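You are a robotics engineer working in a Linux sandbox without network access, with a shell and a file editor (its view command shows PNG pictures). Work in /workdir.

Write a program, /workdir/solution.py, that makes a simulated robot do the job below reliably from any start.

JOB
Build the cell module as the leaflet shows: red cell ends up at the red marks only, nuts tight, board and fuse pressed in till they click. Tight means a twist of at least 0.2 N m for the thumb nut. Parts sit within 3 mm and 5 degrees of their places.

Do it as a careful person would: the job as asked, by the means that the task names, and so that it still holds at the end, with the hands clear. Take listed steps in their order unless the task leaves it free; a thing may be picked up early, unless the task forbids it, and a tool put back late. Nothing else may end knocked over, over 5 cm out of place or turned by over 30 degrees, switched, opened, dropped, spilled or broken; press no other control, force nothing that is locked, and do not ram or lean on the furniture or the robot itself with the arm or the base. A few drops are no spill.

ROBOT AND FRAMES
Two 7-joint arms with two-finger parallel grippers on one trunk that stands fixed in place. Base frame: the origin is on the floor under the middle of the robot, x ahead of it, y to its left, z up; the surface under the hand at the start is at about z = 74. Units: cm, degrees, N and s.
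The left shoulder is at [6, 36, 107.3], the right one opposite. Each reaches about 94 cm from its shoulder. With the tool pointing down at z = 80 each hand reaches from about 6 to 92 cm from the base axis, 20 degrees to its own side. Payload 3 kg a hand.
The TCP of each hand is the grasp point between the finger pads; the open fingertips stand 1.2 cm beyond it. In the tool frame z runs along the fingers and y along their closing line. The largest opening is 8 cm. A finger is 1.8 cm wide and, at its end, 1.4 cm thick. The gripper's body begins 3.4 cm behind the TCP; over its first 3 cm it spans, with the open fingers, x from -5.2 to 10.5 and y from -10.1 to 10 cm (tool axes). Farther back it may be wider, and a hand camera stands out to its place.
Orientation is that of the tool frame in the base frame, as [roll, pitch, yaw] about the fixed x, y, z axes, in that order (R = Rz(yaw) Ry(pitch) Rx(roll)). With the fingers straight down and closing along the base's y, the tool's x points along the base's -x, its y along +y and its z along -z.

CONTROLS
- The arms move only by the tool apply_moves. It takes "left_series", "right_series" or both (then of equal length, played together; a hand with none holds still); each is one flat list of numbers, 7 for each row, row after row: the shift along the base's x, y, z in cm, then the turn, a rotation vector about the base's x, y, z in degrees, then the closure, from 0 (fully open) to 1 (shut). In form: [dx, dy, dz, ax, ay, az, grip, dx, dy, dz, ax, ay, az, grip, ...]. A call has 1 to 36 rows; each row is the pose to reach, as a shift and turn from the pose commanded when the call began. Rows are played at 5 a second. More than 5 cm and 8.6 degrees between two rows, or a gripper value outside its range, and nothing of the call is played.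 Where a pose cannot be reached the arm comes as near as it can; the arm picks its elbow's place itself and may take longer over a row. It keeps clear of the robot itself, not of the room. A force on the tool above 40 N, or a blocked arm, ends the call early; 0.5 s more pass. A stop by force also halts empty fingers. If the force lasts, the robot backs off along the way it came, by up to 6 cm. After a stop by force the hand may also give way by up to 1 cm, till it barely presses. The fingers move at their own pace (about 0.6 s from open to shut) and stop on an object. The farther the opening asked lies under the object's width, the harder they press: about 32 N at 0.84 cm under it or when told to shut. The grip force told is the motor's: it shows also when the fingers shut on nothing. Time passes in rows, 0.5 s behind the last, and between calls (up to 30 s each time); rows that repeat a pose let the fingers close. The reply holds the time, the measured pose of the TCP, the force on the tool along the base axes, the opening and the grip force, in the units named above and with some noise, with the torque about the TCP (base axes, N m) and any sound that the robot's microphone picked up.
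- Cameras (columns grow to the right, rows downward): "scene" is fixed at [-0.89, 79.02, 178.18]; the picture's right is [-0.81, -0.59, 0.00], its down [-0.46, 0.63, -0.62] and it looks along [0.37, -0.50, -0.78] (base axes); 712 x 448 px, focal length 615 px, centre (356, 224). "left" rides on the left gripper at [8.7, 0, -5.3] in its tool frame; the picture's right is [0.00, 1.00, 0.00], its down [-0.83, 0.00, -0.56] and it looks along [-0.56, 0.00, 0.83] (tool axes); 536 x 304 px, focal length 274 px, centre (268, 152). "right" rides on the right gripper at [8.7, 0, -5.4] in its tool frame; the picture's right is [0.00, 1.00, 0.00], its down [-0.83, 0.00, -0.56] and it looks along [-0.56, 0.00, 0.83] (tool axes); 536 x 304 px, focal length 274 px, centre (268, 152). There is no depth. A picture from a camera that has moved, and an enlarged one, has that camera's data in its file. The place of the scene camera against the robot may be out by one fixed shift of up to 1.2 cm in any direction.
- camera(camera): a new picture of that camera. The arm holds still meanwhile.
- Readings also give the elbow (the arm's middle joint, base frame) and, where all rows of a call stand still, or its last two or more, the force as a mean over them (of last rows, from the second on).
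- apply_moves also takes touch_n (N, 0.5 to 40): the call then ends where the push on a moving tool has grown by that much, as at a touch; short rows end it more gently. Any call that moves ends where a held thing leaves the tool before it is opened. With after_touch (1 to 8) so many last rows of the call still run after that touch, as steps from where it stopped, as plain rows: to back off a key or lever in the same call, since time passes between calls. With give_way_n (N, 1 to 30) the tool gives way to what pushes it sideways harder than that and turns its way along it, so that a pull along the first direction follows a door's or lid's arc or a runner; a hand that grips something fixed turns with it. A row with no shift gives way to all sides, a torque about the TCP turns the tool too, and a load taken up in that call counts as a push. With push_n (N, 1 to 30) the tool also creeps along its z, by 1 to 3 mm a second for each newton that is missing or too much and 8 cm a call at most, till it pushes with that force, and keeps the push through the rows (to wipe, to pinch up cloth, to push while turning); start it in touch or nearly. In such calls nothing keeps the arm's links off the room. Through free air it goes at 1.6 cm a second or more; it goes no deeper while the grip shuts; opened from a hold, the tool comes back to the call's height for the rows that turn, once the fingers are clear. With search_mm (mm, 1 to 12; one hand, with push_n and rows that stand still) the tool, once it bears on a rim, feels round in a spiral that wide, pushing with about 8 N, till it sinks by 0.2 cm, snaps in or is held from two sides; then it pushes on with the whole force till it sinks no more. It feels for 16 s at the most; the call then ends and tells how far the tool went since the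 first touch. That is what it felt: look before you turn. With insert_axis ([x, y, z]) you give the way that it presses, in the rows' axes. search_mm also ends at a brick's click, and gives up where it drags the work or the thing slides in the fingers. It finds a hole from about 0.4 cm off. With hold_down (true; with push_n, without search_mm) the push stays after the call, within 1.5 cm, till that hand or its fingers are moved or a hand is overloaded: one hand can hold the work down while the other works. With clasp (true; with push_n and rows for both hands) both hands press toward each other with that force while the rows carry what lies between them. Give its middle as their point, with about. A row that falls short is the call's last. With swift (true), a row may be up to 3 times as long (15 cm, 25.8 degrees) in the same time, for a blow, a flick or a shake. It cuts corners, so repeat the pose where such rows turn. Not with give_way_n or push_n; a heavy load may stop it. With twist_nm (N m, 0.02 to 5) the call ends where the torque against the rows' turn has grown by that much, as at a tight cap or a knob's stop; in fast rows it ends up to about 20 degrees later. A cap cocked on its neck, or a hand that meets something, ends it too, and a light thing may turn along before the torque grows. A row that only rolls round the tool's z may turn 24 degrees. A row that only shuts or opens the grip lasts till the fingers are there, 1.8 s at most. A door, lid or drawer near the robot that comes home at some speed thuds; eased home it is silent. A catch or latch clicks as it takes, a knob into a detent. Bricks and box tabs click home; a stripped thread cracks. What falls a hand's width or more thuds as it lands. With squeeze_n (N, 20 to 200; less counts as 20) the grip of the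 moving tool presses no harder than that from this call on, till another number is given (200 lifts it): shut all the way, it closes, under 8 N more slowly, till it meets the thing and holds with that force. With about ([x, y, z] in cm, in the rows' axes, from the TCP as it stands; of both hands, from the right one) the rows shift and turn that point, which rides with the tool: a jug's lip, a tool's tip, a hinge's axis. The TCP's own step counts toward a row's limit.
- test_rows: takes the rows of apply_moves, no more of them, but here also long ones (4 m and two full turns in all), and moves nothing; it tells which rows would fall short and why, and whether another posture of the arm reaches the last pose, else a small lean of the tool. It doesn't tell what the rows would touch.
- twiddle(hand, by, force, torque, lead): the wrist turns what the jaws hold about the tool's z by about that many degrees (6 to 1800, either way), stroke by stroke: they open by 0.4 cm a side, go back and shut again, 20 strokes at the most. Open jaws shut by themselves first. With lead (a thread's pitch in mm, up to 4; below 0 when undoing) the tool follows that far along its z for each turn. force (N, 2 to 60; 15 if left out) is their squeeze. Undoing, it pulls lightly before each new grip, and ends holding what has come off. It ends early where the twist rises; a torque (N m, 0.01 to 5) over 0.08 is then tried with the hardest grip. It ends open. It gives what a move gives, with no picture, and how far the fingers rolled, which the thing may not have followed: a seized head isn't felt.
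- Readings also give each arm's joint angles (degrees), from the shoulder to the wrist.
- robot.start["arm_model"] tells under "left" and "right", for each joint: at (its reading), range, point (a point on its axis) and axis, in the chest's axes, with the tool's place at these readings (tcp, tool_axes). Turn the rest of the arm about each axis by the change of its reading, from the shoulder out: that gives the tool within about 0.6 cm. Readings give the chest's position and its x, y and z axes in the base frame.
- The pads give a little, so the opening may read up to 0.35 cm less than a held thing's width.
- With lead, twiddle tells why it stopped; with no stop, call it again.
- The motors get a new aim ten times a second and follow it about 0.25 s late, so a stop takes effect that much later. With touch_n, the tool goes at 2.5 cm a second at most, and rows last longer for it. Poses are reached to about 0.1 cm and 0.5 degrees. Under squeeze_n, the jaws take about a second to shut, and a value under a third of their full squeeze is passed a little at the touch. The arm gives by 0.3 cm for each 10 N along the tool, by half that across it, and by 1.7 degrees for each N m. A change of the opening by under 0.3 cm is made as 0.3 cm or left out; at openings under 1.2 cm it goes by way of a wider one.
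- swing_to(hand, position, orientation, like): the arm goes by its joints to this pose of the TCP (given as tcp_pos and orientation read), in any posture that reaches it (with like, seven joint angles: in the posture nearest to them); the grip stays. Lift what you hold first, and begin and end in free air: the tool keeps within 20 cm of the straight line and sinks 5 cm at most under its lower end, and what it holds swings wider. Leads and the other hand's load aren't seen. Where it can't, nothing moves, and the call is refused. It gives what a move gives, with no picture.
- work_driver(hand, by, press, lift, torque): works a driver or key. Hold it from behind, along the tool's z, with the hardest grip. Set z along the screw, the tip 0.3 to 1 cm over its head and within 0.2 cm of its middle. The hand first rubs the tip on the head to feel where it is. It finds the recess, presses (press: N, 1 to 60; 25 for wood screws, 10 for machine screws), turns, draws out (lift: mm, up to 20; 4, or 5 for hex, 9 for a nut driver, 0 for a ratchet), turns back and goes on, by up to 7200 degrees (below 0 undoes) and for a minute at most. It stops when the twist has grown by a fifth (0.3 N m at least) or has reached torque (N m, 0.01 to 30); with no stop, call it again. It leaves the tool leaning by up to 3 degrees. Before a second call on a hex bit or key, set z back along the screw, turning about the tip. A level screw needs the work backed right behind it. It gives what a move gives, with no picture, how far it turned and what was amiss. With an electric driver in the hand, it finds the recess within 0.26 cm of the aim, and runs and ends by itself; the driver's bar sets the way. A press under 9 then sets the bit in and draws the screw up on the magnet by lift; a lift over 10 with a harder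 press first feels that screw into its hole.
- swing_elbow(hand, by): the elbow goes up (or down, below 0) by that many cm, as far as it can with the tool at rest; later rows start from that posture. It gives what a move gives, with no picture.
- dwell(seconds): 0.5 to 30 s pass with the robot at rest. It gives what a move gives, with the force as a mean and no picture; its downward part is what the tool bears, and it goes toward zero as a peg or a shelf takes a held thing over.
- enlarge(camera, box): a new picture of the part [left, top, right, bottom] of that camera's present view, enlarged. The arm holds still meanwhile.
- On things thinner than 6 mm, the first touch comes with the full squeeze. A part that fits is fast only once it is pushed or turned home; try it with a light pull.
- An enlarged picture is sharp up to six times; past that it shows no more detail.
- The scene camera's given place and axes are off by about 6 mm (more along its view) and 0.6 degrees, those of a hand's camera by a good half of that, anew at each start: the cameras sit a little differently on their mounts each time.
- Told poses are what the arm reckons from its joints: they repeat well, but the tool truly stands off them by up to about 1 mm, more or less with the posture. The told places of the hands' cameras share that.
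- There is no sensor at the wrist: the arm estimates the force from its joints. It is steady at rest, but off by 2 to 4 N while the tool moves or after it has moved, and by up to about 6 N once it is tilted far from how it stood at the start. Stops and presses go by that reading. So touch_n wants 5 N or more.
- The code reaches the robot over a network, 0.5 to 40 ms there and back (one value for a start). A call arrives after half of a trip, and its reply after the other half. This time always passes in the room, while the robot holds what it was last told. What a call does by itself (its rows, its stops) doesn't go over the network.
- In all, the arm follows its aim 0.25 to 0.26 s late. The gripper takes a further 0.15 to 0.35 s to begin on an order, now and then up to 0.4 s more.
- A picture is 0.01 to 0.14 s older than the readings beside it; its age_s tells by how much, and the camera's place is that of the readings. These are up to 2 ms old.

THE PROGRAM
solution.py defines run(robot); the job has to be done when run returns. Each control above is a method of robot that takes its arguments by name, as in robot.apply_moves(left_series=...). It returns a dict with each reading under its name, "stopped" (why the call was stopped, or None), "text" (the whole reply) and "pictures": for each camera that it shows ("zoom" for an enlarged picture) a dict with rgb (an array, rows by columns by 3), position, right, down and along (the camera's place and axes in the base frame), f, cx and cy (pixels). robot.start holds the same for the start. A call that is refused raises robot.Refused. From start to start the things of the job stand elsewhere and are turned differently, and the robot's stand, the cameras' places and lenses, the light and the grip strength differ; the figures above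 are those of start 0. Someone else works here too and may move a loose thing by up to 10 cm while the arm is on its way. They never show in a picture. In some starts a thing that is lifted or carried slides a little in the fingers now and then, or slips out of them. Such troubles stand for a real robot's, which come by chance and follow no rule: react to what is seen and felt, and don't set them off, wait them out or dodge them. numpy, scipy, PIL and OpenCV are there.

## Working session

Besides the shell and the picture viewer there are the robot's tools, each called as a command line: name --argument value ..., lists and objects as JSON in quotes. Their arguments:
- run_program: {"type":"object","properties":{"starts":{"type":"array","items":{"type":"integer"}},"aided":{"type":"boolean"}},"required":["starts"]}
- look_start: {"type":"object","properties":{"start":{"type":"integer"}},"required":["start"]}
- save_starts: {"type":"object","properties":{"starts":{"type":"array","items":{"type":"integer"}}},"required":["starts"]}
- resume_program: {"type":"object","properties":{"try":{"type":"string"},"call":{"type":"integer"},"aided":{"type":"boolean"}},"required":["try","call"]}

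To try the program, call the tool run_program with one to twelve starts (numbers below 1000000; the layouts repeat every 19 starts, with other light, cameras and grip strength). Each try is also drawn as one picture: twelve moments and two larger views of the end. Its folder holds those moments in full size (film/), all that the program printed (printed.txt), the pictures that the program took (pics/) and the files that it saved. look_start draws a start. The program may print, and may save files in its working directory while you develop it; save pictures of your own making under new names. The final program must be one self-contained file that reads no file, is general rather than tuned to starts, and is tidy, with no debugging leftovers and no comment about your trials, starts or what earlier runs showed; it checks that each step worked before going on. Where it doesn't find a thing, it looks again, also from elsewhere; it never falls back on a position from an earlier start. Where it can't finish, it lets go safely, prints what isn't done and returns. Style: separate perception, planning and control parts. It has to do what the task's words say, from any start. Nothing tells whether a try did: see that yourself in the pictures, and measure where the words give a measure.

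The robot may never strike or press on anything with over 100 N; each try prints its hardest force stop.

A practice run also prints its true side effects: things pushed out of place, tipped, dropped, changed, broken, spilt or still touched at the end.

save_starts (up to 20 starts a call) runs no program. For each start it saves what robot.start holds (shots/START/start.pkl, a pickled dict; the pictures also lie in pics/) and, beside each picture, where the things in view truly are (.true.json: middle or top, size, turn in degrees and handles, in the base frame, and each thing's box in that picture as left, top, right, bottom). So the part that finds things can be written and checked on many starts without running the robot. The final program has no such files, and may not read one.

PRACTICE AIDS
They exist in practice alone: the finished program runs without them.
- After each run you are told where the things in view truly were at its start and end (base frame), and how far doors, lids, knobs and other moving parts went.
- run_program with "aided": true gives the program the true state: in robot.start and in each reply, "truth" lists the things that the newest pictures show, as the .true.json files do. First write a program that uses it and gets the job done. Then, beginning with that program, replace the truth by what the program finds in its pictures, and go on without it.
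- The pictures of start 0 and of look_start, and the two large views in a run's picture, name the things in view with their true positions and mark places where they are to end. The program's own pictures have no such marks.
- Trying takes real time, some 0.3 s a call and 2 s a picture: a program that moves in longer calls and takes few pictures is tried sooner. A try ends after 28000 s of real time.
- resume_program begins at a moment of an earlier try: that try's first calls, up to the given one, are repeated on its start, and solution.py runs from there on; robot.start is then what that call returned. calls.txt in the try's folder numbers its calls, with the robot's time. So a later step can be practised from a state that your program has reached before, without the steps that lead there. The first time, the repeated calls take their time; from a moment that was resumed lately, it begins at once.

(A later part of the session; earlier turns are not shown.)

```bash
cd /workdir; cat src/50_plan.py
```

```text
# ======================================================================================
# Planning
# ======================================================================================

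DOWN = turn(y=180)
TIP = 1.2  # how far the fingertips stand beyond the TCP
RELEASE = 0.45  # how much wider than a thing the fingers open to let it go
TRAVEL_Z = TABLE_Z + 12.0  # the hands and their loads travel above this
CAMERA = shift(8.665, 0.0, -5.365) @ turn(y=-34.2) @ turn(z=90)  # a hand camera in its tool frame


@functools.lru_cache(maxsize=None)
def hand_shape(opening):
    return Shape(hand_prisms(opening, margin=0.15))


@functools.lru_cache(maxsize=None)
def finger_shape(opening):
    """The fingers as they hide things in the hand's own pictures."""
    return Shape(finger_prisms(opening, margin=0.2))


def hand_at(pose, opening):
    return Body(hand_shape(round(opening, 1)), pose)


def lowest(body):
    return apply(body.pose, body.shape.wire)[:, 2].min()


def clearance(scene, body, *without, most=1.0):
    """The gap between a body and everything else but the table, up to most."""
    points = apply(body.pose, body.shape.wire)
    low, high = points.min(0) - most, points.max(0) + most
    gap = most
    for other in scene.things(*without) + scene.room:
        corners = outline(other)
        if (corners.min(0) < high).all() and (corners.max(0) > low).all():
            gap = separation(body, other, gap)
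            if gap < 0:
                break
    return gap


def swing_and_yaw(pose):
    """Splits a tool pose into a level rotation vector, its tilt, and the yaw of the upright tool."""
    axis = np.cross(-UP, pose[:3, 2])
    swing = unit(axis) * (180.0 - tilt_of(pose))
    return swing, yaw_of(inverse(turn(*swing)) @ pose @ DOWN)


class Reach:
    """A rough model of an arm, to rank poses before the robot is asked about them."""

    WRIST, OFFSET, LIMB, MOST = 20.7, 8.8, 36.0, 70.0

    def __init__(self, model, chest):
        self.shoulder = np.array(model["point"][0]) + chest
        self.sense = np.sign(np.dot(model["axis"][6], model["tool_axes"][2]))
        self.middle = -np.mean(model["range"][6]) * self.sense
        self.half_range = np.ptp(model["range"][6]) / 2

    def stretch(self, pose):
        """The distance from the shoulder to the wrist joint."""
        x, y, z = apply(inverse(pose), self.shoulder)
        return np.hypot(np.hypot(x, y) - self.OFFSET, z + self.WRIST)

    def roll(self, pose):
        """How far the last joint stands from the middle of its range."""
        wrist = apply(pose, [0.0, 0.0, -self.WRIST])
        line = self.shoulder - wrist
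        rise = np.sqrt(max(self.LIMB ** 2 - self.stretch(pose) ** 2 / 4, 0.0))
        elbow = wrist + line / 2 + rise * unit(UP - line * line[2] / (line @ line))
        return wrap(heading(apply(inverse(pose), elbow)) - self.middle)

    def strain(self, pose):
        """From 0 for an easy pose to infinity for one out of reach."""
        stretch, roll = self.stretch(pose), abs(self.roll(pose))
        if not 22.0 < stretch < self.MOST or roll > self.half_range - 12:
            return np.inf
        return (max(stretch - 62.0, 30.0 - stretch, 0.0) / 6) ** 2 + (roll / 150) ** 4

    def line(self, start, end, step=3.0, turn_step=12.0, eased=False):
        """Poses from start to end; the tool turns the way round that keeps the last joint in its range."""
        (swing, yaw), (last_swing, last_yaw) = swing_and_yaw(start), swing_and_yaw(end)
        round_shoulder = wrap(heading(end[:3, 3] - self.shoulder) - heading(start[:3, 3] - self.shoulder))
        expected = self.roll(end) - self.roll(start) + round_shoulder
        spin = expected + wrap(last_yaw - yaw - expected)
        size = max(length(end[:3, 3] - start[:3, 3]) / step, (abs(spin) + length(last_swing - swing)) / turn_step)
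        if eased:
            count = int(size + 2.5)
            speeds = np.minimum(np.minimum(np.arange(count), np.arange(count)[::-1]) * 0.4 + 0.3, 1.0)
            while speeds.sum() < size:
                speeds = np.insert(speeds, len(speeds) // 2, 1.0)
        else:
            speeds = np.ones(int(size) + 1)
        return [shift(*(start[:3, 3] + part * (end[:3, 3] - start[:3, 3]))) @ turn(*(swing + part * (last_swing - swing)))
                @ turn(z=yaw + part * spin) @ DOWN for part in np.cumsum(speeds) / speeds.sum()]


Load = namedtuple("Load", "shape hold")  # hold is its pose in the tool frame


def moving_bodies(pose, opening, load):
    return [hand_at(pose, opening)] + ([Body(load.shape, pose @ load.hold)] if load else [])


def above(pose, opening, load=None):
    """The pose, lifted straight up to the height for travel."""
    return raised(pose, max(0.0, TRAVEL_Z - min(lowest(body) for body in moving_bodies(pose, opening, load))))


def routes(scene, reach, start, end, opening, load=None):
    """Lists of corners that lead from start to end clear of everything: up, across and down."""
    first, last = above(start, opening, load), above(end, opening, load)
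    first_gap, last_gap = (min(clearance(scene, body) for body in moving_bodies(pose, opening, load)) for pose in (first, last))
    if last_gap < 0:
        return
    wanted = min(first_gap, last_gap) - 0.2
    for lift, back in ((0, 0), (4, 0), (0, 12), (9, 0), (6, 16), (16, 0), (16, 16)):
        corners = [raised(first, lift), raised(last, lift)]
        if back:
            across = reach.line(*corners)
            corners.insert(1, shift(x=-back) @ across[len(across) // 2])
        samples = [pose for one, other in zip(corners, corners[1:]) for pose in reach.line(one, other, 2.5, 15.0)]
        bodies = [body for pose in samples for body in moving_bodies(pose, opening, load)]
        if all(lowest(body) > TRAVEL_Z - 2.5 and clearance(scene, body) >= wanted for body in bodies):
            yield corners + [end]


def view_pose(target, distance, yaw, lean):
    """The tool pose from which the hand camera looks at a point from that far."""
    camera = tool_pose([0, 0, 0], yaw, lean) @ CAMERA
    return tool_pose(target - distance * camera[:3, 2] - camera[:3, 3], yaw, lean)


def before_plain_ground(scene, pose, load):
    """The pose and some beside it; first those at which the camera sees the fewest like things behind the load."""
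    def clutter(option):
        eye = (option @ CAMERA)[:3, 3]
        rays = unit(apply(option @ load.hold, 1.25 * load.shape.wire) - eye)
        return sum(np.isfinite(thing.shape.cast(apply(inverse(thing.pose), eye), rays @ thing.pose[:3, :3])[0]).sum()
                   for thing in scene.things() if thing.shape is load.shape)

    return sorted((shift(*aside * pose[:3, 1] * [1, 1, 0]) @ pose for aside in (0, 3, -3, 5, -5, 8, -8)), key=clutter)


def off_table(tool, width):
    """The tool pose, lifted as far as the fingertips need to clear the table."""
    tips = list(itertools.product((-0.9, 0.9), (-width / 2 - 1.7, width / 2 + 1.7), (TIP,)))
    return raised(tool, max(0.0, TABLE_Z + 0.12 - apply(tool, tips)[:, 2].min()))


class Grip(namedtuple("Grip", "point along width spin lean askew roll aside cost", defaults=[0.0] * 6)):
    """A way to take a thing. The TCP goes to a point of it, and the tool's yaw stands spin degrees from its
    axis number along. Gripped askew, the thing turns to the pads; aside moves the TCP along the tool's x and up."""

    def on(self, pose):
        yaw = self.spin + self.askew + (0.0 if self.along is None else heading(pose[:3, self.along]))
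        tool = tool_pose(apply(pose, self.point), yaw) @ shift(self.aside, 0.0, -1.6 * abs(self.aside))
        return off_table(tool @ turn(x=self.roll) @ turn(y=self.lean), self.width)

    def opening(self):
        """How wide the fingers stand on the way down."""
        askew = np.radians(abs(self.askew))
        return min(8.0, self.width / np.cos(askew) + 1.8 * np.tan(askew) + 0.7)


WIDTHS = {CELL: 2 * CELL_RADIUS, NUT: 2 * NUT_RADIUS, BAR: BAR_WIDTH, BOARD: BOARD_WIDTH,
          SHORT_STRIP: STRIP_WIDTH, LONG_STRIP: STRIP_WIDTH, FUSE: FUSE_WIDTH}


def upright_grips(thing):
    """Grips from above on a thing that stands as it will be mounted."""
    kind = thing.kind
    if not kind.symmetry:
        height = np.sign(thing.pose[2, 2]) * (CELL_LENGTH / 2 - 0.15) if kind is CELL else TIP + 0.25
        return [Grip((0, 0, height), None, WIDTHS[kind], spin) for spin in range(-180, 180, 15)]
    if kind is FUSE:
        return [Grip((0, 0, FUSE_HEIGHT - 0.3), 0, FUSE_THICKNESS, spin) for spin in (0, 180)]
    places, height = {BAR: ((0, 2, -2), 0.13), BOARD: ((0, 1, -1), 0.13),
                      SHORT_STRIP: ((0, 2, -2), 0.6), LONG_STRIP: ((0, 2, -2, 7.7), 0.6)}[kind]
    plain_end = 1.0 if kind is BOARD else 0.0  # the camera measures the board best by its connector
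    return [Grip((x, 0, TIP + height), 0, WIDTHS[kind], spin, cost=abs(x) / 4 + cost)
            for x in places for spin, cost in ((0, 0.0), (180, plain_end))]


def righting_grips(thing, end):
    """Slanted grips on a lying cell or fuse, after which it can be turned with that end (1 or -1) up."""
    tilt = np.degrees(np.arccos(end * thing.pose[2, 2]))
    places, most = ((2.4, 1.2), (48, 30)) if thing.kind is CELL else ((1.8,), (50, 32))
    if thing.kind is CELL and tilt < 60:
        places = (CELL_LENGTH / 2 - 0.15, *places)
    return [Grip((0, 0, end * z), 2, WIDTHS[thing.kind], spin + (180 if end < 0 else 0), sense * min(tilt, lean), cost=number / 2)
            for number, z in enumerate(places) for spin, sense, lean in zip((0, 180), (1, -1), most)]


def shifting_grips(thing):
    """All grips that can take a thing out of a tight spot and put it down elsewhere as it lies."""
    kind, width = thing.kind, WIDTHS[thing.kind]
    if not is_lying(thing) and (kind is FUSE or not kind.symmetry):
        return [grip._replace(lean=lean, cost=abs(lean) / 20) for grip in upright_grips(thing) for lean in (0, 25, -20)]
    if kind is CELL:
        along, points = 2, [(0, 0, z) for z in (0, 1.3, -1.3, 2.6, -2.6)]
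    elif kind is FUSE:
        along, points = 2, [(0, 0, 1.0), (0, 0, 1.6)]
    else:
        reach = min(kind.shape.high[0] - 1.0, 7.0)
        along, points = 0, [(x, 0, TIP) for x in np.linspace(-reach, reach, 5)]
    askews = (0, 11, -11, 22, -22) if kind is FUSE else (0, 15, -15, 30, -30, 42, -42)
    grips = [Grip(point, along, width, spin, lean, askew, roll)
             for point, spin, lean, askew, roll in itertools.product(
                 points, (0, 180), (0, 22, -22, 45), askews, (0, 12, -12) if kind is CELL else (0,))]
    if kind is CELL:
        grips += [Grip((0, 0, 0), 2, CELL_LENGTH, spin, lean, askew, 0, aside)
                  for spin, lean, askew, aside in itertools.product(
                      (90, -90), (0, 12, -12, 24, -24), (0, 8, -8), (0, 0.3, -0.3, 0.6, -0.6))]
    if kind is FUSE:
        grips += [Grip((0, 0, (FUSE_HEIGHT - BLADE_LENGTH) / 2), 2, FUSE_HEIGHT + BLADE_LENGTH, spin, 0, askew)
                  for spin, askew in itertools.product((90, -90), askews)]
    return [grip._replace(cost=length(np.multiply(grip.point, [1, 0, kind is CELL])) / 3 + abs(grip.askew) / 12 + abs(grip.lean) / 25
                          + abs(grip.roll) / 8 + 2 * abs(grip.aside) + 0.5 * (grip.spin % 180 != 0)) for grip in grips]


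def fastening_grips(thing):
    """Where the hand goes to tighten a nut, or to press on the top of another part."""
    if thing.kind is NUT:
        return upright_grips(thing)
    return [Grip((0, 0, thing.shape.high[2] + TIP + 0.4), 0, 0.0, spin) for spin in range(-180, 180, 90)]


def held_pose(thing, grip, tool):
    """The thing's pose in the tool frame once the pads have centred and squared it."""
    hold = inverse(tool) @ thing.pose
    point = apply(hold, grip.point)
    if thing.kind.symmetry or abs(hold[1, 2]) > 0.75:
        axis = hold[:3, np.abs(hold[1, :3]).argmax()]
        square = aligning(axis, axis * [0, 1, 0])
    else:
        square = aligning(hold[:3, 2], hold[:3, 2] * [1, 0, 1])
    return shift(*point * [1, 0, 1]) @ square @ shift(*-point) @ hold


def tool_for(kind, goal, hold, near):
    """The tool pose, of those like near, that puts the held thing at its goal."""
    if kind.symmetry:
        options = [goal @ turn(z=spin) @ inverse(hold) for spin in range(0, 360, kind.symmetry)]
        return min(options, key=lambda pose: length(rotation_between(near, pose)))
    turned = aligning((near @ hold)[:3, 2], goal[:3, 2]) @ near
    return shift(*(goal[:3, 3] - (turned @ hold)[:3, 3])) @ turned


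def tools_for(kind, goal, hold, step=15):
    """All tool poses that put the held thing at its goal."""
    first = goal @ inverse(hold)
    if not kind.symmetry and abs(goal[2, 2]) > 0.9:
        goal = shift(*goal[:3, 3]) @ turn(z=wrap(yaw_of(goal) - swing_and_yaw(first)[1])) @ shift(*-goal[:3, 3]) @ goal
    return [goal @ turn(z=spin) @ inverse(hold) for spin in range(0, 360, kind.symmetry or step)]


def levelled(thing):
    """The thing as it would rest on a level top at the origin, turned as little as it takes."""
    pose = shift(*-thing.position) @ thing.pose
    if thing.kind is CELL and is_lying(thing):
        pose = aligning(pose[:3, 2], pose[:3, 2] * [1, 1, 0]) @ pose
    else:
        axis = np.abs(pose[2, :3]).argmax()
        pose = aligning(pose[:3, axis] * np.sign(pose[2, axis]), UP) @ pose
    return raised(pose, -lowest(Body(thing.shape, pose)))


class Seat(namedtuple("Seat", "name kind support relative entry catch", defaults=[0.0])):
    """The place of a part, relative to its support. The part first meets that entry cm above its place.
    One that has to be turned or pressed home rests catch cm above it until then."""

    def holder(self, scene):
        return scene.base if self.support is BASE else scene.stand if self.support is STAND else scene.mounted_of(BAR)[0]

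    def is_open(self, scene):
        """Whether its support is there and nothing is mounted in it."""
        return bool(scene.empty([self]) and (self.support is not BAR or scene.mounted_of(BAR)))

    def pose(self, scene):
        return self.holder(scene).pose @ self.relative

    def errors(self, scene, thing):
        """The distance and the angle by which a part is off this seat."""
        goal = self.pose(scene)
        away = thing.position - goal[:3, 3]
        away[2] -= 0.0 if thing.fast else np.clip(away[2], 0.0, self.catch)
        if not self.kind.symmetry:
            return length(away), tilt_of(inverse(goal) @ thing.pose)
        return length(away), min(length(rotation_between(goal @ turn(z=spin), thing.pose))
                                 for spin in range(0, 360, self.kind.symmetry))


IN_STAND = Seat("fuse in its stand", FUSE, STAND, shift(z=STAND_TOP), BLADE_LENGTH)


def assembly_order(base, shoulder):
    """The seats in the leaflet's order. Each row is filled toward the shoulder, so that the camera sees the next pocket."""
    pockets = sorted(POCKETS, key=lambda pocket: (pocket.y, -length(apply(base.pose, [pocket.x, 0, 0]) - shoulder)))
    cells = [Seat(f"cell {round(x / PITCH) + 4} of the {'long' if y < 0 else 'short'} row", CELL, BASE,
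                  shift(x, y, CELL_FOOT + CELL_LENGTH / 2) @ turn(x=0 if red_up else 180), POCKET_RIM - CELL_FOOT)
             for x, y, red_up in pockets]
    strip_z = BAR_Z - STRIP_HEIGHT
    nut_z = BAR_Z + BAR_HEIGHT
    return cells + [
        Seat("blue strip", SHORT_STRIP, BASE, shift(-PITCH / 2, ROW_Y, strip_z), 0.6),
        Seat("orange strip", LONG_STRIP, BASE, shift(0.0, -ROW_Y, strip_z), 0.6),
        Seat("clamp bar", BAR, BASE, shift(z=BAR_Z), STUD_TOP - BAR_Z),
        Seat("first nut", NUT, BAR, shift(-STUD_X, 0.0, BAR_HEIGHT), STUD_TOP - nut_z, 0.6),
        Seat("second nut", NUT, BAR, shift(STUD_X, 0.0, BAR_HEIGHT), STUD_TOP - nut_z, 0.6),
        Seat("board", BOARD, BAR, shift(BOARD_X, 0.0, PAD_TOP), 0.6, 0.15),
        Seat("fuse", FUSE, BAR, shift(HOLDER_X, 0.0, HOLDER_TOP) @ turn(z=90), BLADE_LENGTH, 0.5)]


def unfinished(scene, seats):
    """The seats that still need work, step by step; within a step, all parts are put on before any is made fast."""
    slack = [thing.seat for thing in scene.mounted if thing.seat.catch and not thing.fast]
    steps = [seat.kind for seat in seats]
    return sorted(scene.empty(seats) + slack, key=lambda seat: steps.index(seat.kind))


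Pick = namedtuple("Pick", "cost arm grip pose hold")
Move = namedtuple("Move", "cost arm thing grip pick place goal seat")  # seat is None for a spot on the table


class Planner:
    """Chooses the arm, the grip and the poses for moving a thing."""

    LEAST_GAP = 0.05

    def __init__(self, scene, arms, failed):
        self.scene, self.arms, self.failed, self.gaps = scene, arms, failed, {}

    def cost(self, arm, pose, opening, thing):
        """How awkward a pose of the hand is; infinite where it is out of reach or touches something."""
        strain = arm.reach.strain(pose)
        if strain == np.inf:
            return strain
        key = (thing, round(opening, 1), *np.round(pose[:3].ravel(), 2))
        if key not in self.gaps:
            hand = hand_at(pose, opening)
            self.gaps[key] = clearance(self.scene, hand, thing, most=0.6) if lowest(hand) > TABLE_Z else -1.0
        gap = self.gaps[key]
        return strain + 6 * (0.6 - gap) ** 2 if gap > self.LEAST_GAP else np.inf

    def picks(self, thing, grips, most=16):
        """The best ways to take the thing, some for each arm."""
        picks = []
        for arm in self.arms:
            own = []
            for grip in sorted(grips, key=lambda one: one.cost):
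                if len(own) >= most and grip.cost > own[most - 1].cost:
                    break
                pose = grip.on(thing.pose)
                across = max(0.0, -np.sign(arm.reach.shoulder[1]) * pose[1, 3])
                tries = sum(move.arm is arm and length(offset_from(move.pick, pose) / [1, 1, 1, 20, 20, 20]) < 0.6
                            for move in self.failed)
                cost = grip.cost + self.cost(arm, pose, grip.opening(), thing) + across / 10 + 0.5 * arm.parked + tries ** 2
                if cost < np.inf and separation(hand_at(pose, grip.opening()), thing) > 0:
                    own = sorted([*own, Pick(cost, arm, grip, pose, held_pose(thing, grip, pose))], key=lambda pick: pick.cost)
            picks += own[:most]
        return picks

    def places(self, arm, thing, hold, width, goal):
        """(cost, pose) for each pose of the hand that sets the held thing at its goal."""
        for pose in tools_for(thing.kind, goal, hold):
            lifted = off_table(pose, width)
            if tilt_of(pose) > 115 and lifted[2, 3] - pose[2, 3] < 0.35:
                cost = self.cost(arm, lifted, width + RELEASE, thing)
                if cost < np.inf:
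                    yield cost, lifted

    def moves(self, thing, picks, goal, seat=None):
        moves = []
        for cost, arm, grip, pick, hold in picks:
            for more, place in self.places(arm, thing, hold, grip.width, goal):
                turning = abs(arm.reach.roll(place) - arm.reach.roll(pick)) / 300
                if thing.kind is not CELL or not seat or abs(place[:3, 0] @ self.scene.base.pose[:3, 0]) > 0.99:
                    moves.append(Move(cost + more + turning, arm, thing, grip, pick, place, goal, seat))
        return moves

    def free_spots(self, thing, room, most):
        """Points of the table with that much room round them, those near the thing and the module first."""
        scene = self.scene
        xs, ys = (np.arange(low + room + 1, high - room - 1, 2.0) for low, high in zip(scene.low, scene.high))
        spots = np.array(list(itertools.product(xs, ys))).reshape(-1, 2)
        taken = np.vstack([apply(other.pose, other.shape.wire[::3])[:, :2] for other in scene.things(thing)])
        gaps = cKDTree(taken).query(spots)[0]
        away = np.linalg.norm(spots - (thing.position[:2] + scene.base.position[:2]) / 2, axis=1)
        chosen = []
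        for index in np.argsort(away / 8 - np.minimum(gaps, 9)):
            spot = spots[index]
            if gaps[index] > room and spot[0] < scene.leaflet.position[0] - room and all(length(spot - other) > 5 for other in chosen):
                chosen.append(spot)
        return chosen[:most]

    def table_goals(self, thing, rest, most=8):
        """Poses on free parts of the table in which the thing rests in that way."""
        turns = [0] if not thing.kind.symmetry and abs(rest[2, 2]) > 0.9 else sorted(range(-150, 181, 30), key=abs)
        for (x, y), yaw in itertools.product(self.free_spots(thing, 4.0, most), turns):
            goal = flat_pose(x, y, yaw) @ rest
            body = Body(thing.shape, goal)
            corners = outline(body)[:, :2]
            on_table = (corners > self.scene.low + 2).all() and (corners < self.scene.high - 2).all()
            if on_table and clearance(self.scene, body, thing, most=2.0) >= 2.0:
                yield goal

    def shifting(self, thing, seat):
        """(grips, goals, seat) for putting the thing elsewhere as it rests; a cell with the wrong end up is laid down."""
        if thing.kind is CELL and seat and thing.pose[2, 2] * seat.relative[2, 2] < 0 and not is_lying(thing):
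            grips = [grip._replace(point=np.multiply(grip.point, 0.7), lean=-42) for grip in upright_grips(thing)]
            return grips, self.table_goals(thing, CELL.rests[2]), None
        return shifting_grips(thing), self.table_goals(thing, levelled(thing)), None

    def righting(self, thing, seat):
        """(grips, goals, seat) for standing up a lying cell on the table, or the fuse in its stand."""
        if is_lying(thing) and thing.kind is FUSE and self.scene.stand:
            return righting_grips(thing, 1), [IN_STAND.pose(self.scene)], IN_STAND
        if is_lying(thing) and thing.kind is CELL:
            end = np.sign(seat.relative[2, 2])
            return righting_grips(thing, end), self.table_goals(thing, CELL.rests[int(end < 0)]), None
        return [], [], None

    def first_moves(self, thing, seat, stages, held=()):
        """Moves that begin a way through the stages to the seat. held is the pick of a thing already in a hand."""
        if not stages:
            goal = seat.pose(self.scene)
            grips = upright_grips(thing) if thing.pose[:3, 2] @ goal[:3, 2] > 0.9 else []
            if thing.kind in (CELL, FUSE) and is_lying(thing):
                grips = righting_grips(thing, np.sign(goal[2, 2]))
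            return self.moves(thing, held or self.picks(thing, grips), goal, seat)
        grips, goals, stop = stages[0](thing, seat)
        start, picks, found = thing.pose, held or self.picks(thing, grips), []
        for goal in goals if picks else ():
            thing.pose = goal
            after = [move.cost for move in self.first_moves(thing, seat, stages[1:])] if seat else [0.0]
            thing.pose = start
            moves = after and self.moves(thing, picks, goal, stop)
            if moves:
                found.append([move._replace(cost=move.cost + min(after)) for move in moves])
            if len(found) >= 8:
                break
        return sum(found, [])

    def ways(self, things, seat, held=()):
        """Lists of moves that take one of the things toward the seat; the first lists get there in the fewest moves."""
        for stages in ((), (self.righting,), (self.shifting,), (self.shifting, self.righting)):
            for group in (things[:3], things[3:]):
                yield [move for thing in group for move in self.first_moves(thing, seat, stages, held)]

    def clearing(self, things, held=()):
        """Moves that only put one of the things on a free part of the table."""
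        yield [move for thing in things for move in self.first_moves(thing, None, (self.shifting,), held)]

    def choices(self, seat, start_over=False):
        """Lists of moves toward filling the seat, the best first. What lies in the way is dealt with before."""
        goal, blocking = seat.pose(self.scene), self.scene.in_the_way()
        things = sorted((thing for thing in self.scene.loose if thing.kind is seat.kind),
                        key=lambda thing: length(thing.position - goal[:3, 3]))
        fitting = [thing for thing in things if thing.pose[:3, 2] @ goal[:3, 2] > -0.9]
        held = [Pick(0.0, arm, arm.grip, arm.pose, arm.hold) for arm in self.arms if arm.load]
        if held:
            load = held[0].arm.load
            going_on = load.kind is seat.kind and not start_over and not blocking
            lists = [self.ways([load] if going_on else [], seat, held), self.clearing([load], held)]
        else:
            lists = [self.ways([thing for thing in fitting if blocking == [thing]], seat), self.clearing(blocking),
                     self.ways(fitting or things, seat)]
        return (sorted(moves, key=lambda move: move.cost) for moves in itertools.chain(*lists) if moves)
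```

```bash
cd /workdir; cat src/00_head.py src/12_parts.py src/40_scene.py
```

```text
"""Builds the battery cell module that the leaflet shows.

The file has five parts: geometry, part models, perception, planning and control, and the job.
Lengths are in cm, angles in degrees and forces in N. A pose is a 4 x 4 matrix in the base frame.
"""
import functools
import itertools
from collections import namedtuple

import cv2
import numpy as np
from scipy.linalg import block_diag
from scipy.ndimage import gaussian_filter, maximum_filter
from scipy.spatial import cKDTree
from scipy.spatial.transform import Rotation

# ======================================================================================
# Geometry
# ======================================================================================

TABLE_Z = 74.0
UP = np.array([0.0, 0.0, 1.0])


def shift(x=0.0, y=0.0, z=0.0):
    pose = np.eye(4)
    pose[:3, 3] = x, y, z
    return pose


def turn(x=0.0, y=0.0, z=0.0):
    """The pose of a rotation vector."""
    pose = np.eye(4)
    pose[:3, :3] = Rotation.from_rotvec([x, y, z], degrees=True).as_matrix()
    return pose


def flat_pose(x, y, yaw, z=TABLE_Z):
    return shift(x, y, z) @ turn(z=yaw)


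def inverse(pose):
    result = np.eye(4)
    result[:3, :3] = pose[:3, :3].T
    result[:3, 3] = -pose[:3, :3].T @ pose[:3, 3]
    return result


def apply(pose, points):
    return np.asarray(points, float) @ pose[:3, :3].T + pose[:3, 3]


def rotation_between(start, end):
    """The rotation vector, in base axes, that takes one pose's axes to another's."""
    return Rotation.from_matrix(end[:3, :3] @ start[:3, :3].T).as_rotvec(degrees=True)


def aligning(start, end):
    """The least turn that takes one direction to another."""
    axis = np.cross(unit(start), unit(end))
    return turn(*unit(axis) * np.degrees(np.arctan2(length(axis), unit(start) @ unit(end))))


def heading(vector):
    return float(np.degrees(np.arctan2(vector[1], vector[0])))


def yaw_of(pose):
    return heading(pose[:3, 0])


def tilt_of(pose):
    return float(np.degrees(np.arccos(np.clip(pose[2, 2], -1, 1))))


def wrap(angle):
    return (angle + 180.0) % 360.0 - 180.0


def length(vector):
    return float(np.linalg.norm(vector))


def unit(vectors):
    return np.asarray(vectors) / np.maximum(np.linalg.norm(vectors, axis=-1, keepdims=True), 1e-9)


def raised(pose, height):
    return shift(z=height) @ pose


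def tool_pose(point, yaw=0.0, lean=0.0):
    """A pose of the TCP. At yaw 0 the hand camera is on the robot's side of the fingers;
    a positive lean lifts the camera, so that it looks down more steeply."""
    return shift(*point) @ turn(z=yaw) @ turn(y=lean) @ turn(y=180)



PITCH, ROW_Y, POCKET_FLOOR, POCKET_RIM = 2.48, 1.955, 0.6, 2.0
STUD_X, BAR_Z, STUD_TOP, THREAD_PITCH = 10.22, 8.52, 10.8, 0.1
CELL_LENGTH, CELL_RADIUS, CELL_FOOT = 7.0, 1.04, 0.73
STRIP_HEIGHT, STRIP_WIDTH = 1.38, 2.72
BAR_HEIGHT, BAR_WIDTH, BOARD_X, PAD_TOP, HOLDER_X, HOLDER_TOP = 0.9, 4.82, -2.03, 1.13, 5.59, 2.1
NUT_HEIGHT, NUT_RADIUS, BOARD_HEIGHT, BOARD_WIDTH = 1.4, 1.27, 1.3, 3.4
FUSE_WIDTH, FUSE_HEIGHT, FUSE_THICKNESS, BLADE_LENGTH = 2.9, 2.0, 0.9, 1.1
TRAY_FLOOR, STAND_TOP = 0.4, 1.56

Pocket = namedtuple("Pocket", "x y red_up")
POCKETS = [Pocket((place - 3) * PITCH, y, place % 2 == 0)
           for y, count in ((-ROW_Y, 7), (ROW_Y, 6)) for place in range(count)]


def base_prisms():
    """x runs toward the end with the yellow key, and the key is on the short row's side."""
    prisms = [*blunt(box(-11.6, 11.6, -4.58, 4.58, 0.0, POCKET_FLOOR, "plate", corner=1.0)),
              box(6.48, 8.52, 0.94, 2.98, POCKET_FLOOR, 2.04, "yellow", corner=0.12)]
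    inner, outer = 1.14, 1.36
    for x, y, red_up in POCKETS:
        prisms += [disc(x, y, 0.65, CELL_FOOT - FILM, CELL_FOOT, "plate"),
                   disc(x, np.sign(y) * 3.95, 0.5, 0.68, 0.68 + FILM, "red" if red_up else "black"),
                   box(x + inner, x + outer, y - inner, y + inner, POCKET_FLOOR, POCKET_RIM, "wall")]
        prisms += blunt(disc(x, y, 1.03, 0.68, 0.68 + FILM, "red" if red_up else "wall"))
    for y, last in ((-ROW_Y, 3 * PITCH), (ROW_Y, 2 * PITCH)):
        first = -3 * PITCH
        prisms += [box(first - outer, last + outer, y - outer, y - inner, POCKET_FLOOR, POCKET_RIM, "wall"),
                   box(first - outer, last + outer, y + inner, y + outer, POCKET_FLOOR, POCKET_RIM, "wall"),
                   box(first - outer, first - inner, y - inner, y + inner, POCKET_FLOOR, POCKET_RIM, "wall")]
    for x in (-STUD_X, STUD_X):
        prisms += [disc(x, 0, 0.53, POCKET_FLOOR, BAR_Z, "steel"), disc(x, 0, 0.32, BAR_Z, STUD_TOP, "steel")]
    return prisms


def cell_prisms():
    """The origin is the cell's middle, and z points to its red end."""
    return [disc(0, 0, CELL_RADIUS, -3.49, 2.34, "green"), disc(0, 0, CELL_RADIUS, 2.34, 3.5, "red"),
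            disc(0, 0, 0.79, -3.49 - FILM, -3.49, "silver"), *blunt(disc(0, 0, 0.5, 3.5, 3.5 + FILM, "silver"))]


def strip_prisms(half, first_link, paint):
    prisms = [box(-half, half, -STRIP_WIDTH / 2, STRIP_WIDTH / 2, 0.0, STRIP_HEIGHT - 0.04, paint, corner=0.1)]
    for x in first_link + 2 * PITCH * np.arange(3):
        prisms.append(box(x - 1.78, x + 1.78, -0.54, 0.54, STRIP_HEIGHT - 0.04, STRIP_HEIGHT, "silver", corner=0.53))
    return prisms


def long_strip_prisms():
    """x points away from the end with the copper square."""
    square = box(-8.3, -6.6, -0.85, 0.85, STRIP_HEIGHT - 0.04, STRIP_HEIGHT, "copper")
    return strip_prisms(8.8, -1.5 * PITCH, "orange") + blunt(square)


def bar_prisms():
    """x points to the end with the fuse holder."""
    top = BAR_HEIGHT
    prisms = [box(-11.35, 11.35, -BAR_WIDTH / 2, BAR_WIDTH / 2, 0.0, top, "white", corner=0.8),
              box(-5.94, -4.97, -1.39, 1.39, top, PAD_TOP, "black"), box(0.9, 1.87, -1.39, 1.39, top, PAD_TOP, "black"),
              box(-4.97, -3.89, -1.15, 1.15, top, top + FILM, "yellow"),
              box(HOLDER_X - 0.67, HOLDER_X + 0.67, -1.78, 1.78, top, HOLDER_TOP, "black", corner=0.15),
              box(HOLDER_X - 0.16, HOLDER_X + 0.16, -1.35, 1.35, HOLDER_TOP, HOLDER_TOP + FILM, "hole")]
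    prisms += [disc(x, 0, 0.35, top, top + FILM, "hole") for x in (-STUD_X, STUD_X)]
    for along, across in itertools.product((-1, 1), repeat=2):
        for (x0, x1), (y0, y1) in (((4.26, 4.56), (0.8, 2.05)), ((3.2, 4.26), (1.75, 2.05))):
            prisms += blunt(box(*sorted(BOARD_X + along * np.array([x0, x1])), *sorted([across * y0, across * y1]),
                                top, 1.74, "white"))
    return prisms


def board_prisms():
    """x points away from the yellow connector."""
    half = BOARD_WIDTH / 2
    return [box(-4.19, 4.19, -half, half, 0.0, 0.19, "pcb"), box(-2.58, 4.19, -half, half, 0.19, BOARD_HEIGHT, "fins"),
            box(-4.01, -2.89, -1.39, 1.39, 0.19, 1.07, "yellow", corner=0.08)]


def fuse_prisms():
    """The origin is where the blades leave the body; they point along -z."""
    return [box(-1.44, 1.44, -0.43, 0.43, 0.03, FUSE_HEIGHT - 0.03, "red", corner=0.1),
            box(0.46, 1.24, -0.04, 0.04, -BLADE_LENGTH, 0.03, "silver"),
            box(-1.24, -0.46, -0.04, 0.04, -BLADE_LENGTH, 0.03, "silver")]


def stand_prisms():
    """The slot for the fuse runs along x."""
    return [box(-2.49, 2.49, -1.97, 1.97, 0.0, 0.35, "black"),
            box(-1.97, 1.97, 0.21, 0.88, 0.35, STAND_TOP, "black"), box(-1.97, 1.97, -0.88, -0.21, 0.35, STAND_TOP, "black")]


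def nut_prisms():
    return [disc(0, 0, NUT_RADIUS, 0.46, NUT_HEIGHT, "brass"), disc(0, 0, 0.33, NUT_HEIGHT, NUT_HEIGHT + FILM, "hole"),
            *blunt(disc(0, 0, 0.7, 0.0, 0.46, "brass"))]


def tray_prisms():
    prisms = [box(-9.74, 9.74, -8.23, 8.23, 0.0, TRAY_FLOOR, "tray", corner=0.6)]
    for x, y in itertools.product(np.arange(-7.5, 8, 5), np.arange(-6, 7, 4)):
        prisms += [box(x + a, x + b, y + c, y + d, TRAY_FLOOR, 1.5, "rim") for a, b, c, d in
                   ((-1.45, 1.45, -1.45, -1.15), (-1.45, 1.45, 1.15, 1.45), (-1.45, -1.15, -1.15, 1.15), (1.15, 1.45, -1.15, 1.15))]
    return prisms


def leaflet_prisms():
    """The origin is the middle of its foot. It leans back toward x, and the space under it counts as filled."""
    return [box(0.0, 0.3, -21.1, 21.1, 0.15, 31.5, "paper", pose=turn(y=29.5)),
            Prism(np.array([(0.3, 0.0), (16.0, 0.0), (16.0, 27.4)]), -21.0, 21.0, "unknown", turn(x=90))]


class Kind:
    """A sort of thing: its shape, how many there are, and the turns in which it can rest.

    symmetry is the smallest turn about its own z that leaves it the same; 0 stands for any turn.
    """

    def __init__(self, name, prisms, count=1, symmetry=360, rests=(np.eye(4),), spacing=0.2):
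        self.name, self.count, self.symmetry = name, count, symmetry
        self.shape = Shape(prisms, spacing)
        self.rests = [raised(rest, -apply(rest, self.shape.wire)[:, 2].min()) for rest in rests]


LEAFLET = Kind("leaflet", leaflet_prisms(), spacing=0.5)
BASE = Kind("base", base_prisms(), spacing=0.25)
TRAY = Kind("tray", tray_prisms(), symmetry=180, spacing=0.4)
BAR = Kind("clamp bar", bar_prisms())
LONG_STRIP = Kind("long strip", long_strip_prisms())
SHORT_STRIP = Kind("short strip", strip_prisms(7.55, -2 * PITCH, "blue"), symmetry=180)
CELL = Kind("cell", cell_prisms(), count=len(POCKETS), symmetry=0, rests=[np.eye(4), turn(x=180), turn(y=90)])
BOARD = Kind("board", board_prisms(), spacing=0.15)
STAND = Kind("fuse stand", stand_prisms(), symmetry=180, spacing=0.12)
FUSE = Kind("fuse", fuse_prisms(), symmetry=180, rests=[turn(x=90)], spacing=0.1)
NUT = Kind("nut", nut_prisms(), count=2, symmetry=0, spacing=0.12)
PARTS = (BAR, LONG_STRIP, SHORT_STRIP, CELL, BOARD, FUSE, NUT)


def finger_prisms(opening, margin=0.0):
    """The two fingers in the tool frame: each a pad, and a root that flares outward behind it."""
    tip, thick, half = 1.2 + margin, 1.4 + margin, 0.9 + margin
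    pad = np.array([(0.0, tip), (0.0, -0.5), (thick, -0.5), (thick, tip)])
    root = np.array([(0.0, -0.5), (0.0, -3.4), (thick + 1.2, -3.4), (thick + 1.2, -2.2), (thick, -0.5)])
    return [Prism(outline, -half, half, "unknown", turn(z=side) @ shift(x=opening / 2 - margin / 2) @ turn(x=90))
            for side in (90, -90) for outline in (pad, root)]


def pad_prisms():
    """The black pads of the wide open fingers and their white backs, as the hand's own camera sees them."""
    root = np.array([(4.96, -0.39), (5.86, -3.4), (6.6, -3.4), (6.6, -2.2), (5.4, -0.39)])
    prisms = []
    for side in (1, -1):
        inner, pad, back = (box(-1.08, 0.88, *sorted((side * y0, side * y1)), -0.39, 1.03, paint)
                            for y0, y1, paint in ((3.9, 4.4, "black"), (4.4, 4.96, "black"), (4.96, 5.4, "white")))
        prisms += [pad, *blunt(inner, back, Prism(root, -0.9, 0.88, "white", turn(z=90 * side) @ turn(x=90)))]
    return prisms


def hand_prisms(opening, margin):
    """The fingers, and with a margin the palm, its box, the camera on its stalk and the wrist."""
    blocks = [(-2.2, 2.2, 10.1, -8.0, -3.4, 1.2), (-3.2, 3.2, 9.6, -10.5, -6.4, 2.5), (-5.2, -2.2, 1.8, -10.0, -4.55, 0.0),
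              (2.2, 7.5, 1.2, -8.5, -5.8, 0.0), (-6.0, 6.0, 6.0, -28.0, -10.5, 5.0)]
    camera = np.array([(9.55, -4.7), (7.5, -6.0), (7.5, -7.8), (10.5, -7.8), (10.5, -6.2)]) + margin * np.array([0.5, 1.0])
    return finger_prisms(opening) + [Prism(camera, -2.2 - margin, 2.2 + margin, "unknown", turn(x=90))] + [
        box(x0 - margin, x1 + margin, -half - margin, half + margin, low - margin, high + margin, "unknown", corner)
        for x0, x1, half, low, high, corner in blocks]

OVER_SEATS = Shape([box(-11.3, 11.3, -3.3, 3.3, 1.5, 14.0, "unknown")])


class Scene:
    """What is known of the table and the things on it."""

    def __init__(self):
        self.low = self.high = None
        self.room, self.loose, self.mounted = [], [], {}
        self.leaflet = self.base = self.tray = self.stand = None

    def set_table(self, low, high):
        """Keeps the hands off the wall behind the table and off whatever stands beside it."""
        self.low, self.high = low, high
        zones = [box(high[0] + 0.5, high[0] + 20, low[1] - 20, high[1] + 20, 0, 60, "unknown"),
                 box(low[0], high[0], low[1] - 25, low[1] - 3.4, 0, 12, "unknown"),
                 box(low[0], high[0], high[1] + 3.4, high[1] + 25, 0, 8, "unknown")]
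        self.room = [Body(Shape([zone]), shift(z=TABLE_Z)) for zone in zones]

    def things(self, *without):
        fixed = [self.leaflet, self.base, self.tray, self.stand]
        return [thing for thing in [*fixed, *self.mounted, *self.loose] if thing and thing not in without]

    def mount(self, thing, seat):
        thing.pose, thing.seat = seat.pose(self), seat
        self.mounted[thing] = inverse(self.base.pose) @ thing.pose

    def empty(self, seats):
        return [seat for seat in seats if not any(thing.seat is seat for thing in self.mounted)]

    def unmount(self, thing):
        del self.mounted[thing]
        thing.seat = None
        self.loose.append(thing)

    def in_the_way(self):
        """The loose things that reach into the room over the seats."""
        room = Body(OVER_SEATS, self.base.pose)
        return [thing for thing in self.loose if separation(thing, room) < 0]

    def note_places(self):
        """Keeps the mounted parts where they were measured on the base; the pockets tell that best for the cells."""
        self.mounted = {thing: thing.seat.relative if thing.kind is CELL else inverse(self.base.pose) @ thing.pose
                        for thing in self.mounted}
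        self.keep_together(self.base)

    def keep_together(self, leader):
        """Moves the whole module along with one of its parts."""
        self.base.pose = leader.pose @ inverse(self.mounted.get(leader, np.eye(4)))
        for thing, relative in self.mounted.items():
            thing.pose = self.base.pose @ relative

    def mounted_of(self, kind):
        return [thing for thing in self.mounted if thing.kind is kind]

    def floor(self, pose):
        """The height over the table of what a thing would stand on there."""
        on_tray = self.tray and (np.abs(apply(inverse(self.tray.pose), pose[:3, 3])[:2]) < TRAY.shape.high[:2]).all()
        return TRAY_FLOOR if on_tray else 0.0

    def module_kind(self, vague=()):
        """The base with all that is mounted on it, as one kind. The edges of the vague kinds are left out."""
        prisms = [prism._replace(pose=relative @ prism.pose, sharp=prism.sharp and thing.kind not in vague)
                  for thing, relative in self.mounted.items() for prism in thing.shape.prisms]
        return Kind("module", BASE.shape.prisms + prisms, spacing=0.25) if prisms else BASE

    def read_frame(self, pictures):
        """Finds the table, the leaflet and the module. Gives the search, to go on with."""
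        finder = Finder(pictures)
        self.set_table(*finder.find_table())
        self.leaflet, module = (next(iter(finder.find(kind, 1)), None) for kind in (LEAFLET, self.module_kind()))
        if not self.leaflet or not module:
            raise Lost("the base" if self.leaflet else "the leaflet")
        self.base = Thing(BASE, module.pose)
        self.keep_together(self.base)
        return finder

    def read(self, pictures, held=()):
        """Finds everything anew that is neither mounted nor held."""
        finder = self.read_frame(pictures)
        self.tray = next(iter(finder.find(TRAY, 1)), None)
        before, self.loose = self.loose, []
        for kind in (BAR, LONG_STRIP, SHORT_STRIP, CELL, BOARD, STAND, FUSE, NUT):
            guesses = [self.stand.pose @ shift(z=STAND_TOP)] if kind is FUSE and self.stand else []
            guesses += [thing.pose for thing in before if thing.kind is kind and not thing.astray]
            found = finder.find(kind, self.missing(kind, held), self.floor, guesses) if self.missing(kind, held) else []
            if kind is STAND:
                self.stand = next(iter(found), None)
            else:
                self.loose += found
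        print("   shares", np.array([agreement(pictures, [thing], self.things()) for thing in self.loose]))  #D
        doubtful = [thing for thing in self.loose if agreement(pictures, [thing], self.things()) < 0.55]
        self.loose = [thing for thing in self.loose if thing not in doubtful]
        finder = self.finder(pictures)
        for kind in PARTS:
            for _ in range(self.missing(kind, held)):
                thing = finder.find_astray(kind, [thing for thing in doubtful if thing.kind is kind and thing not in self.loose])
                self.loose += [thing] if thing else []

    def missing(self, kind, held):
        return kind.count - sum(thing.kind is kind for thing in [*self.mounted, *self.loose, *held])

    def finder(self, pictures, *without):
        """A search in which the known things are already drawn."""
        finder = Finder(pictures)
        finder.narrow(self.low, self.high)
        for thing in self.things(*without):
            finder.add(thing, screen=thing is self.leaflet)
        return finder

    def strange_area(self, picture):
        """The largest patch of table, in square cm, that shows something where the scene has nothing."""
        canvas = Canvas(picture, stride=2)
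        table_depth = canvas.depth.copy()
        for thing in self.things():
            canvas.draw(thing)
        spots = picture.on_level(canvas.pixels, TABLE_Z)[..., :2]
        bare = (canvas.depth == table_depth) & ((spots > self.low + 1) & (spots < self.high - 1)).all(-1) & (table_depth < 40)
        bare = cv2.erode(np.uint8(bare), np.ones((7, 7), np.uint8))
        strange = cv2.morphologyEx(bare * (canvas.explained < 0.04), cv2.MORPH_OPEN, np.ones((3, 3), np.uint8))
        count, labels = cv2.connectedComponents(strange)
        areas = np.square(table_depth * canvas.stride / picture.focal)
        return max((areas[labels == label].sum() for label in range(1, count)), default=0.0)
```

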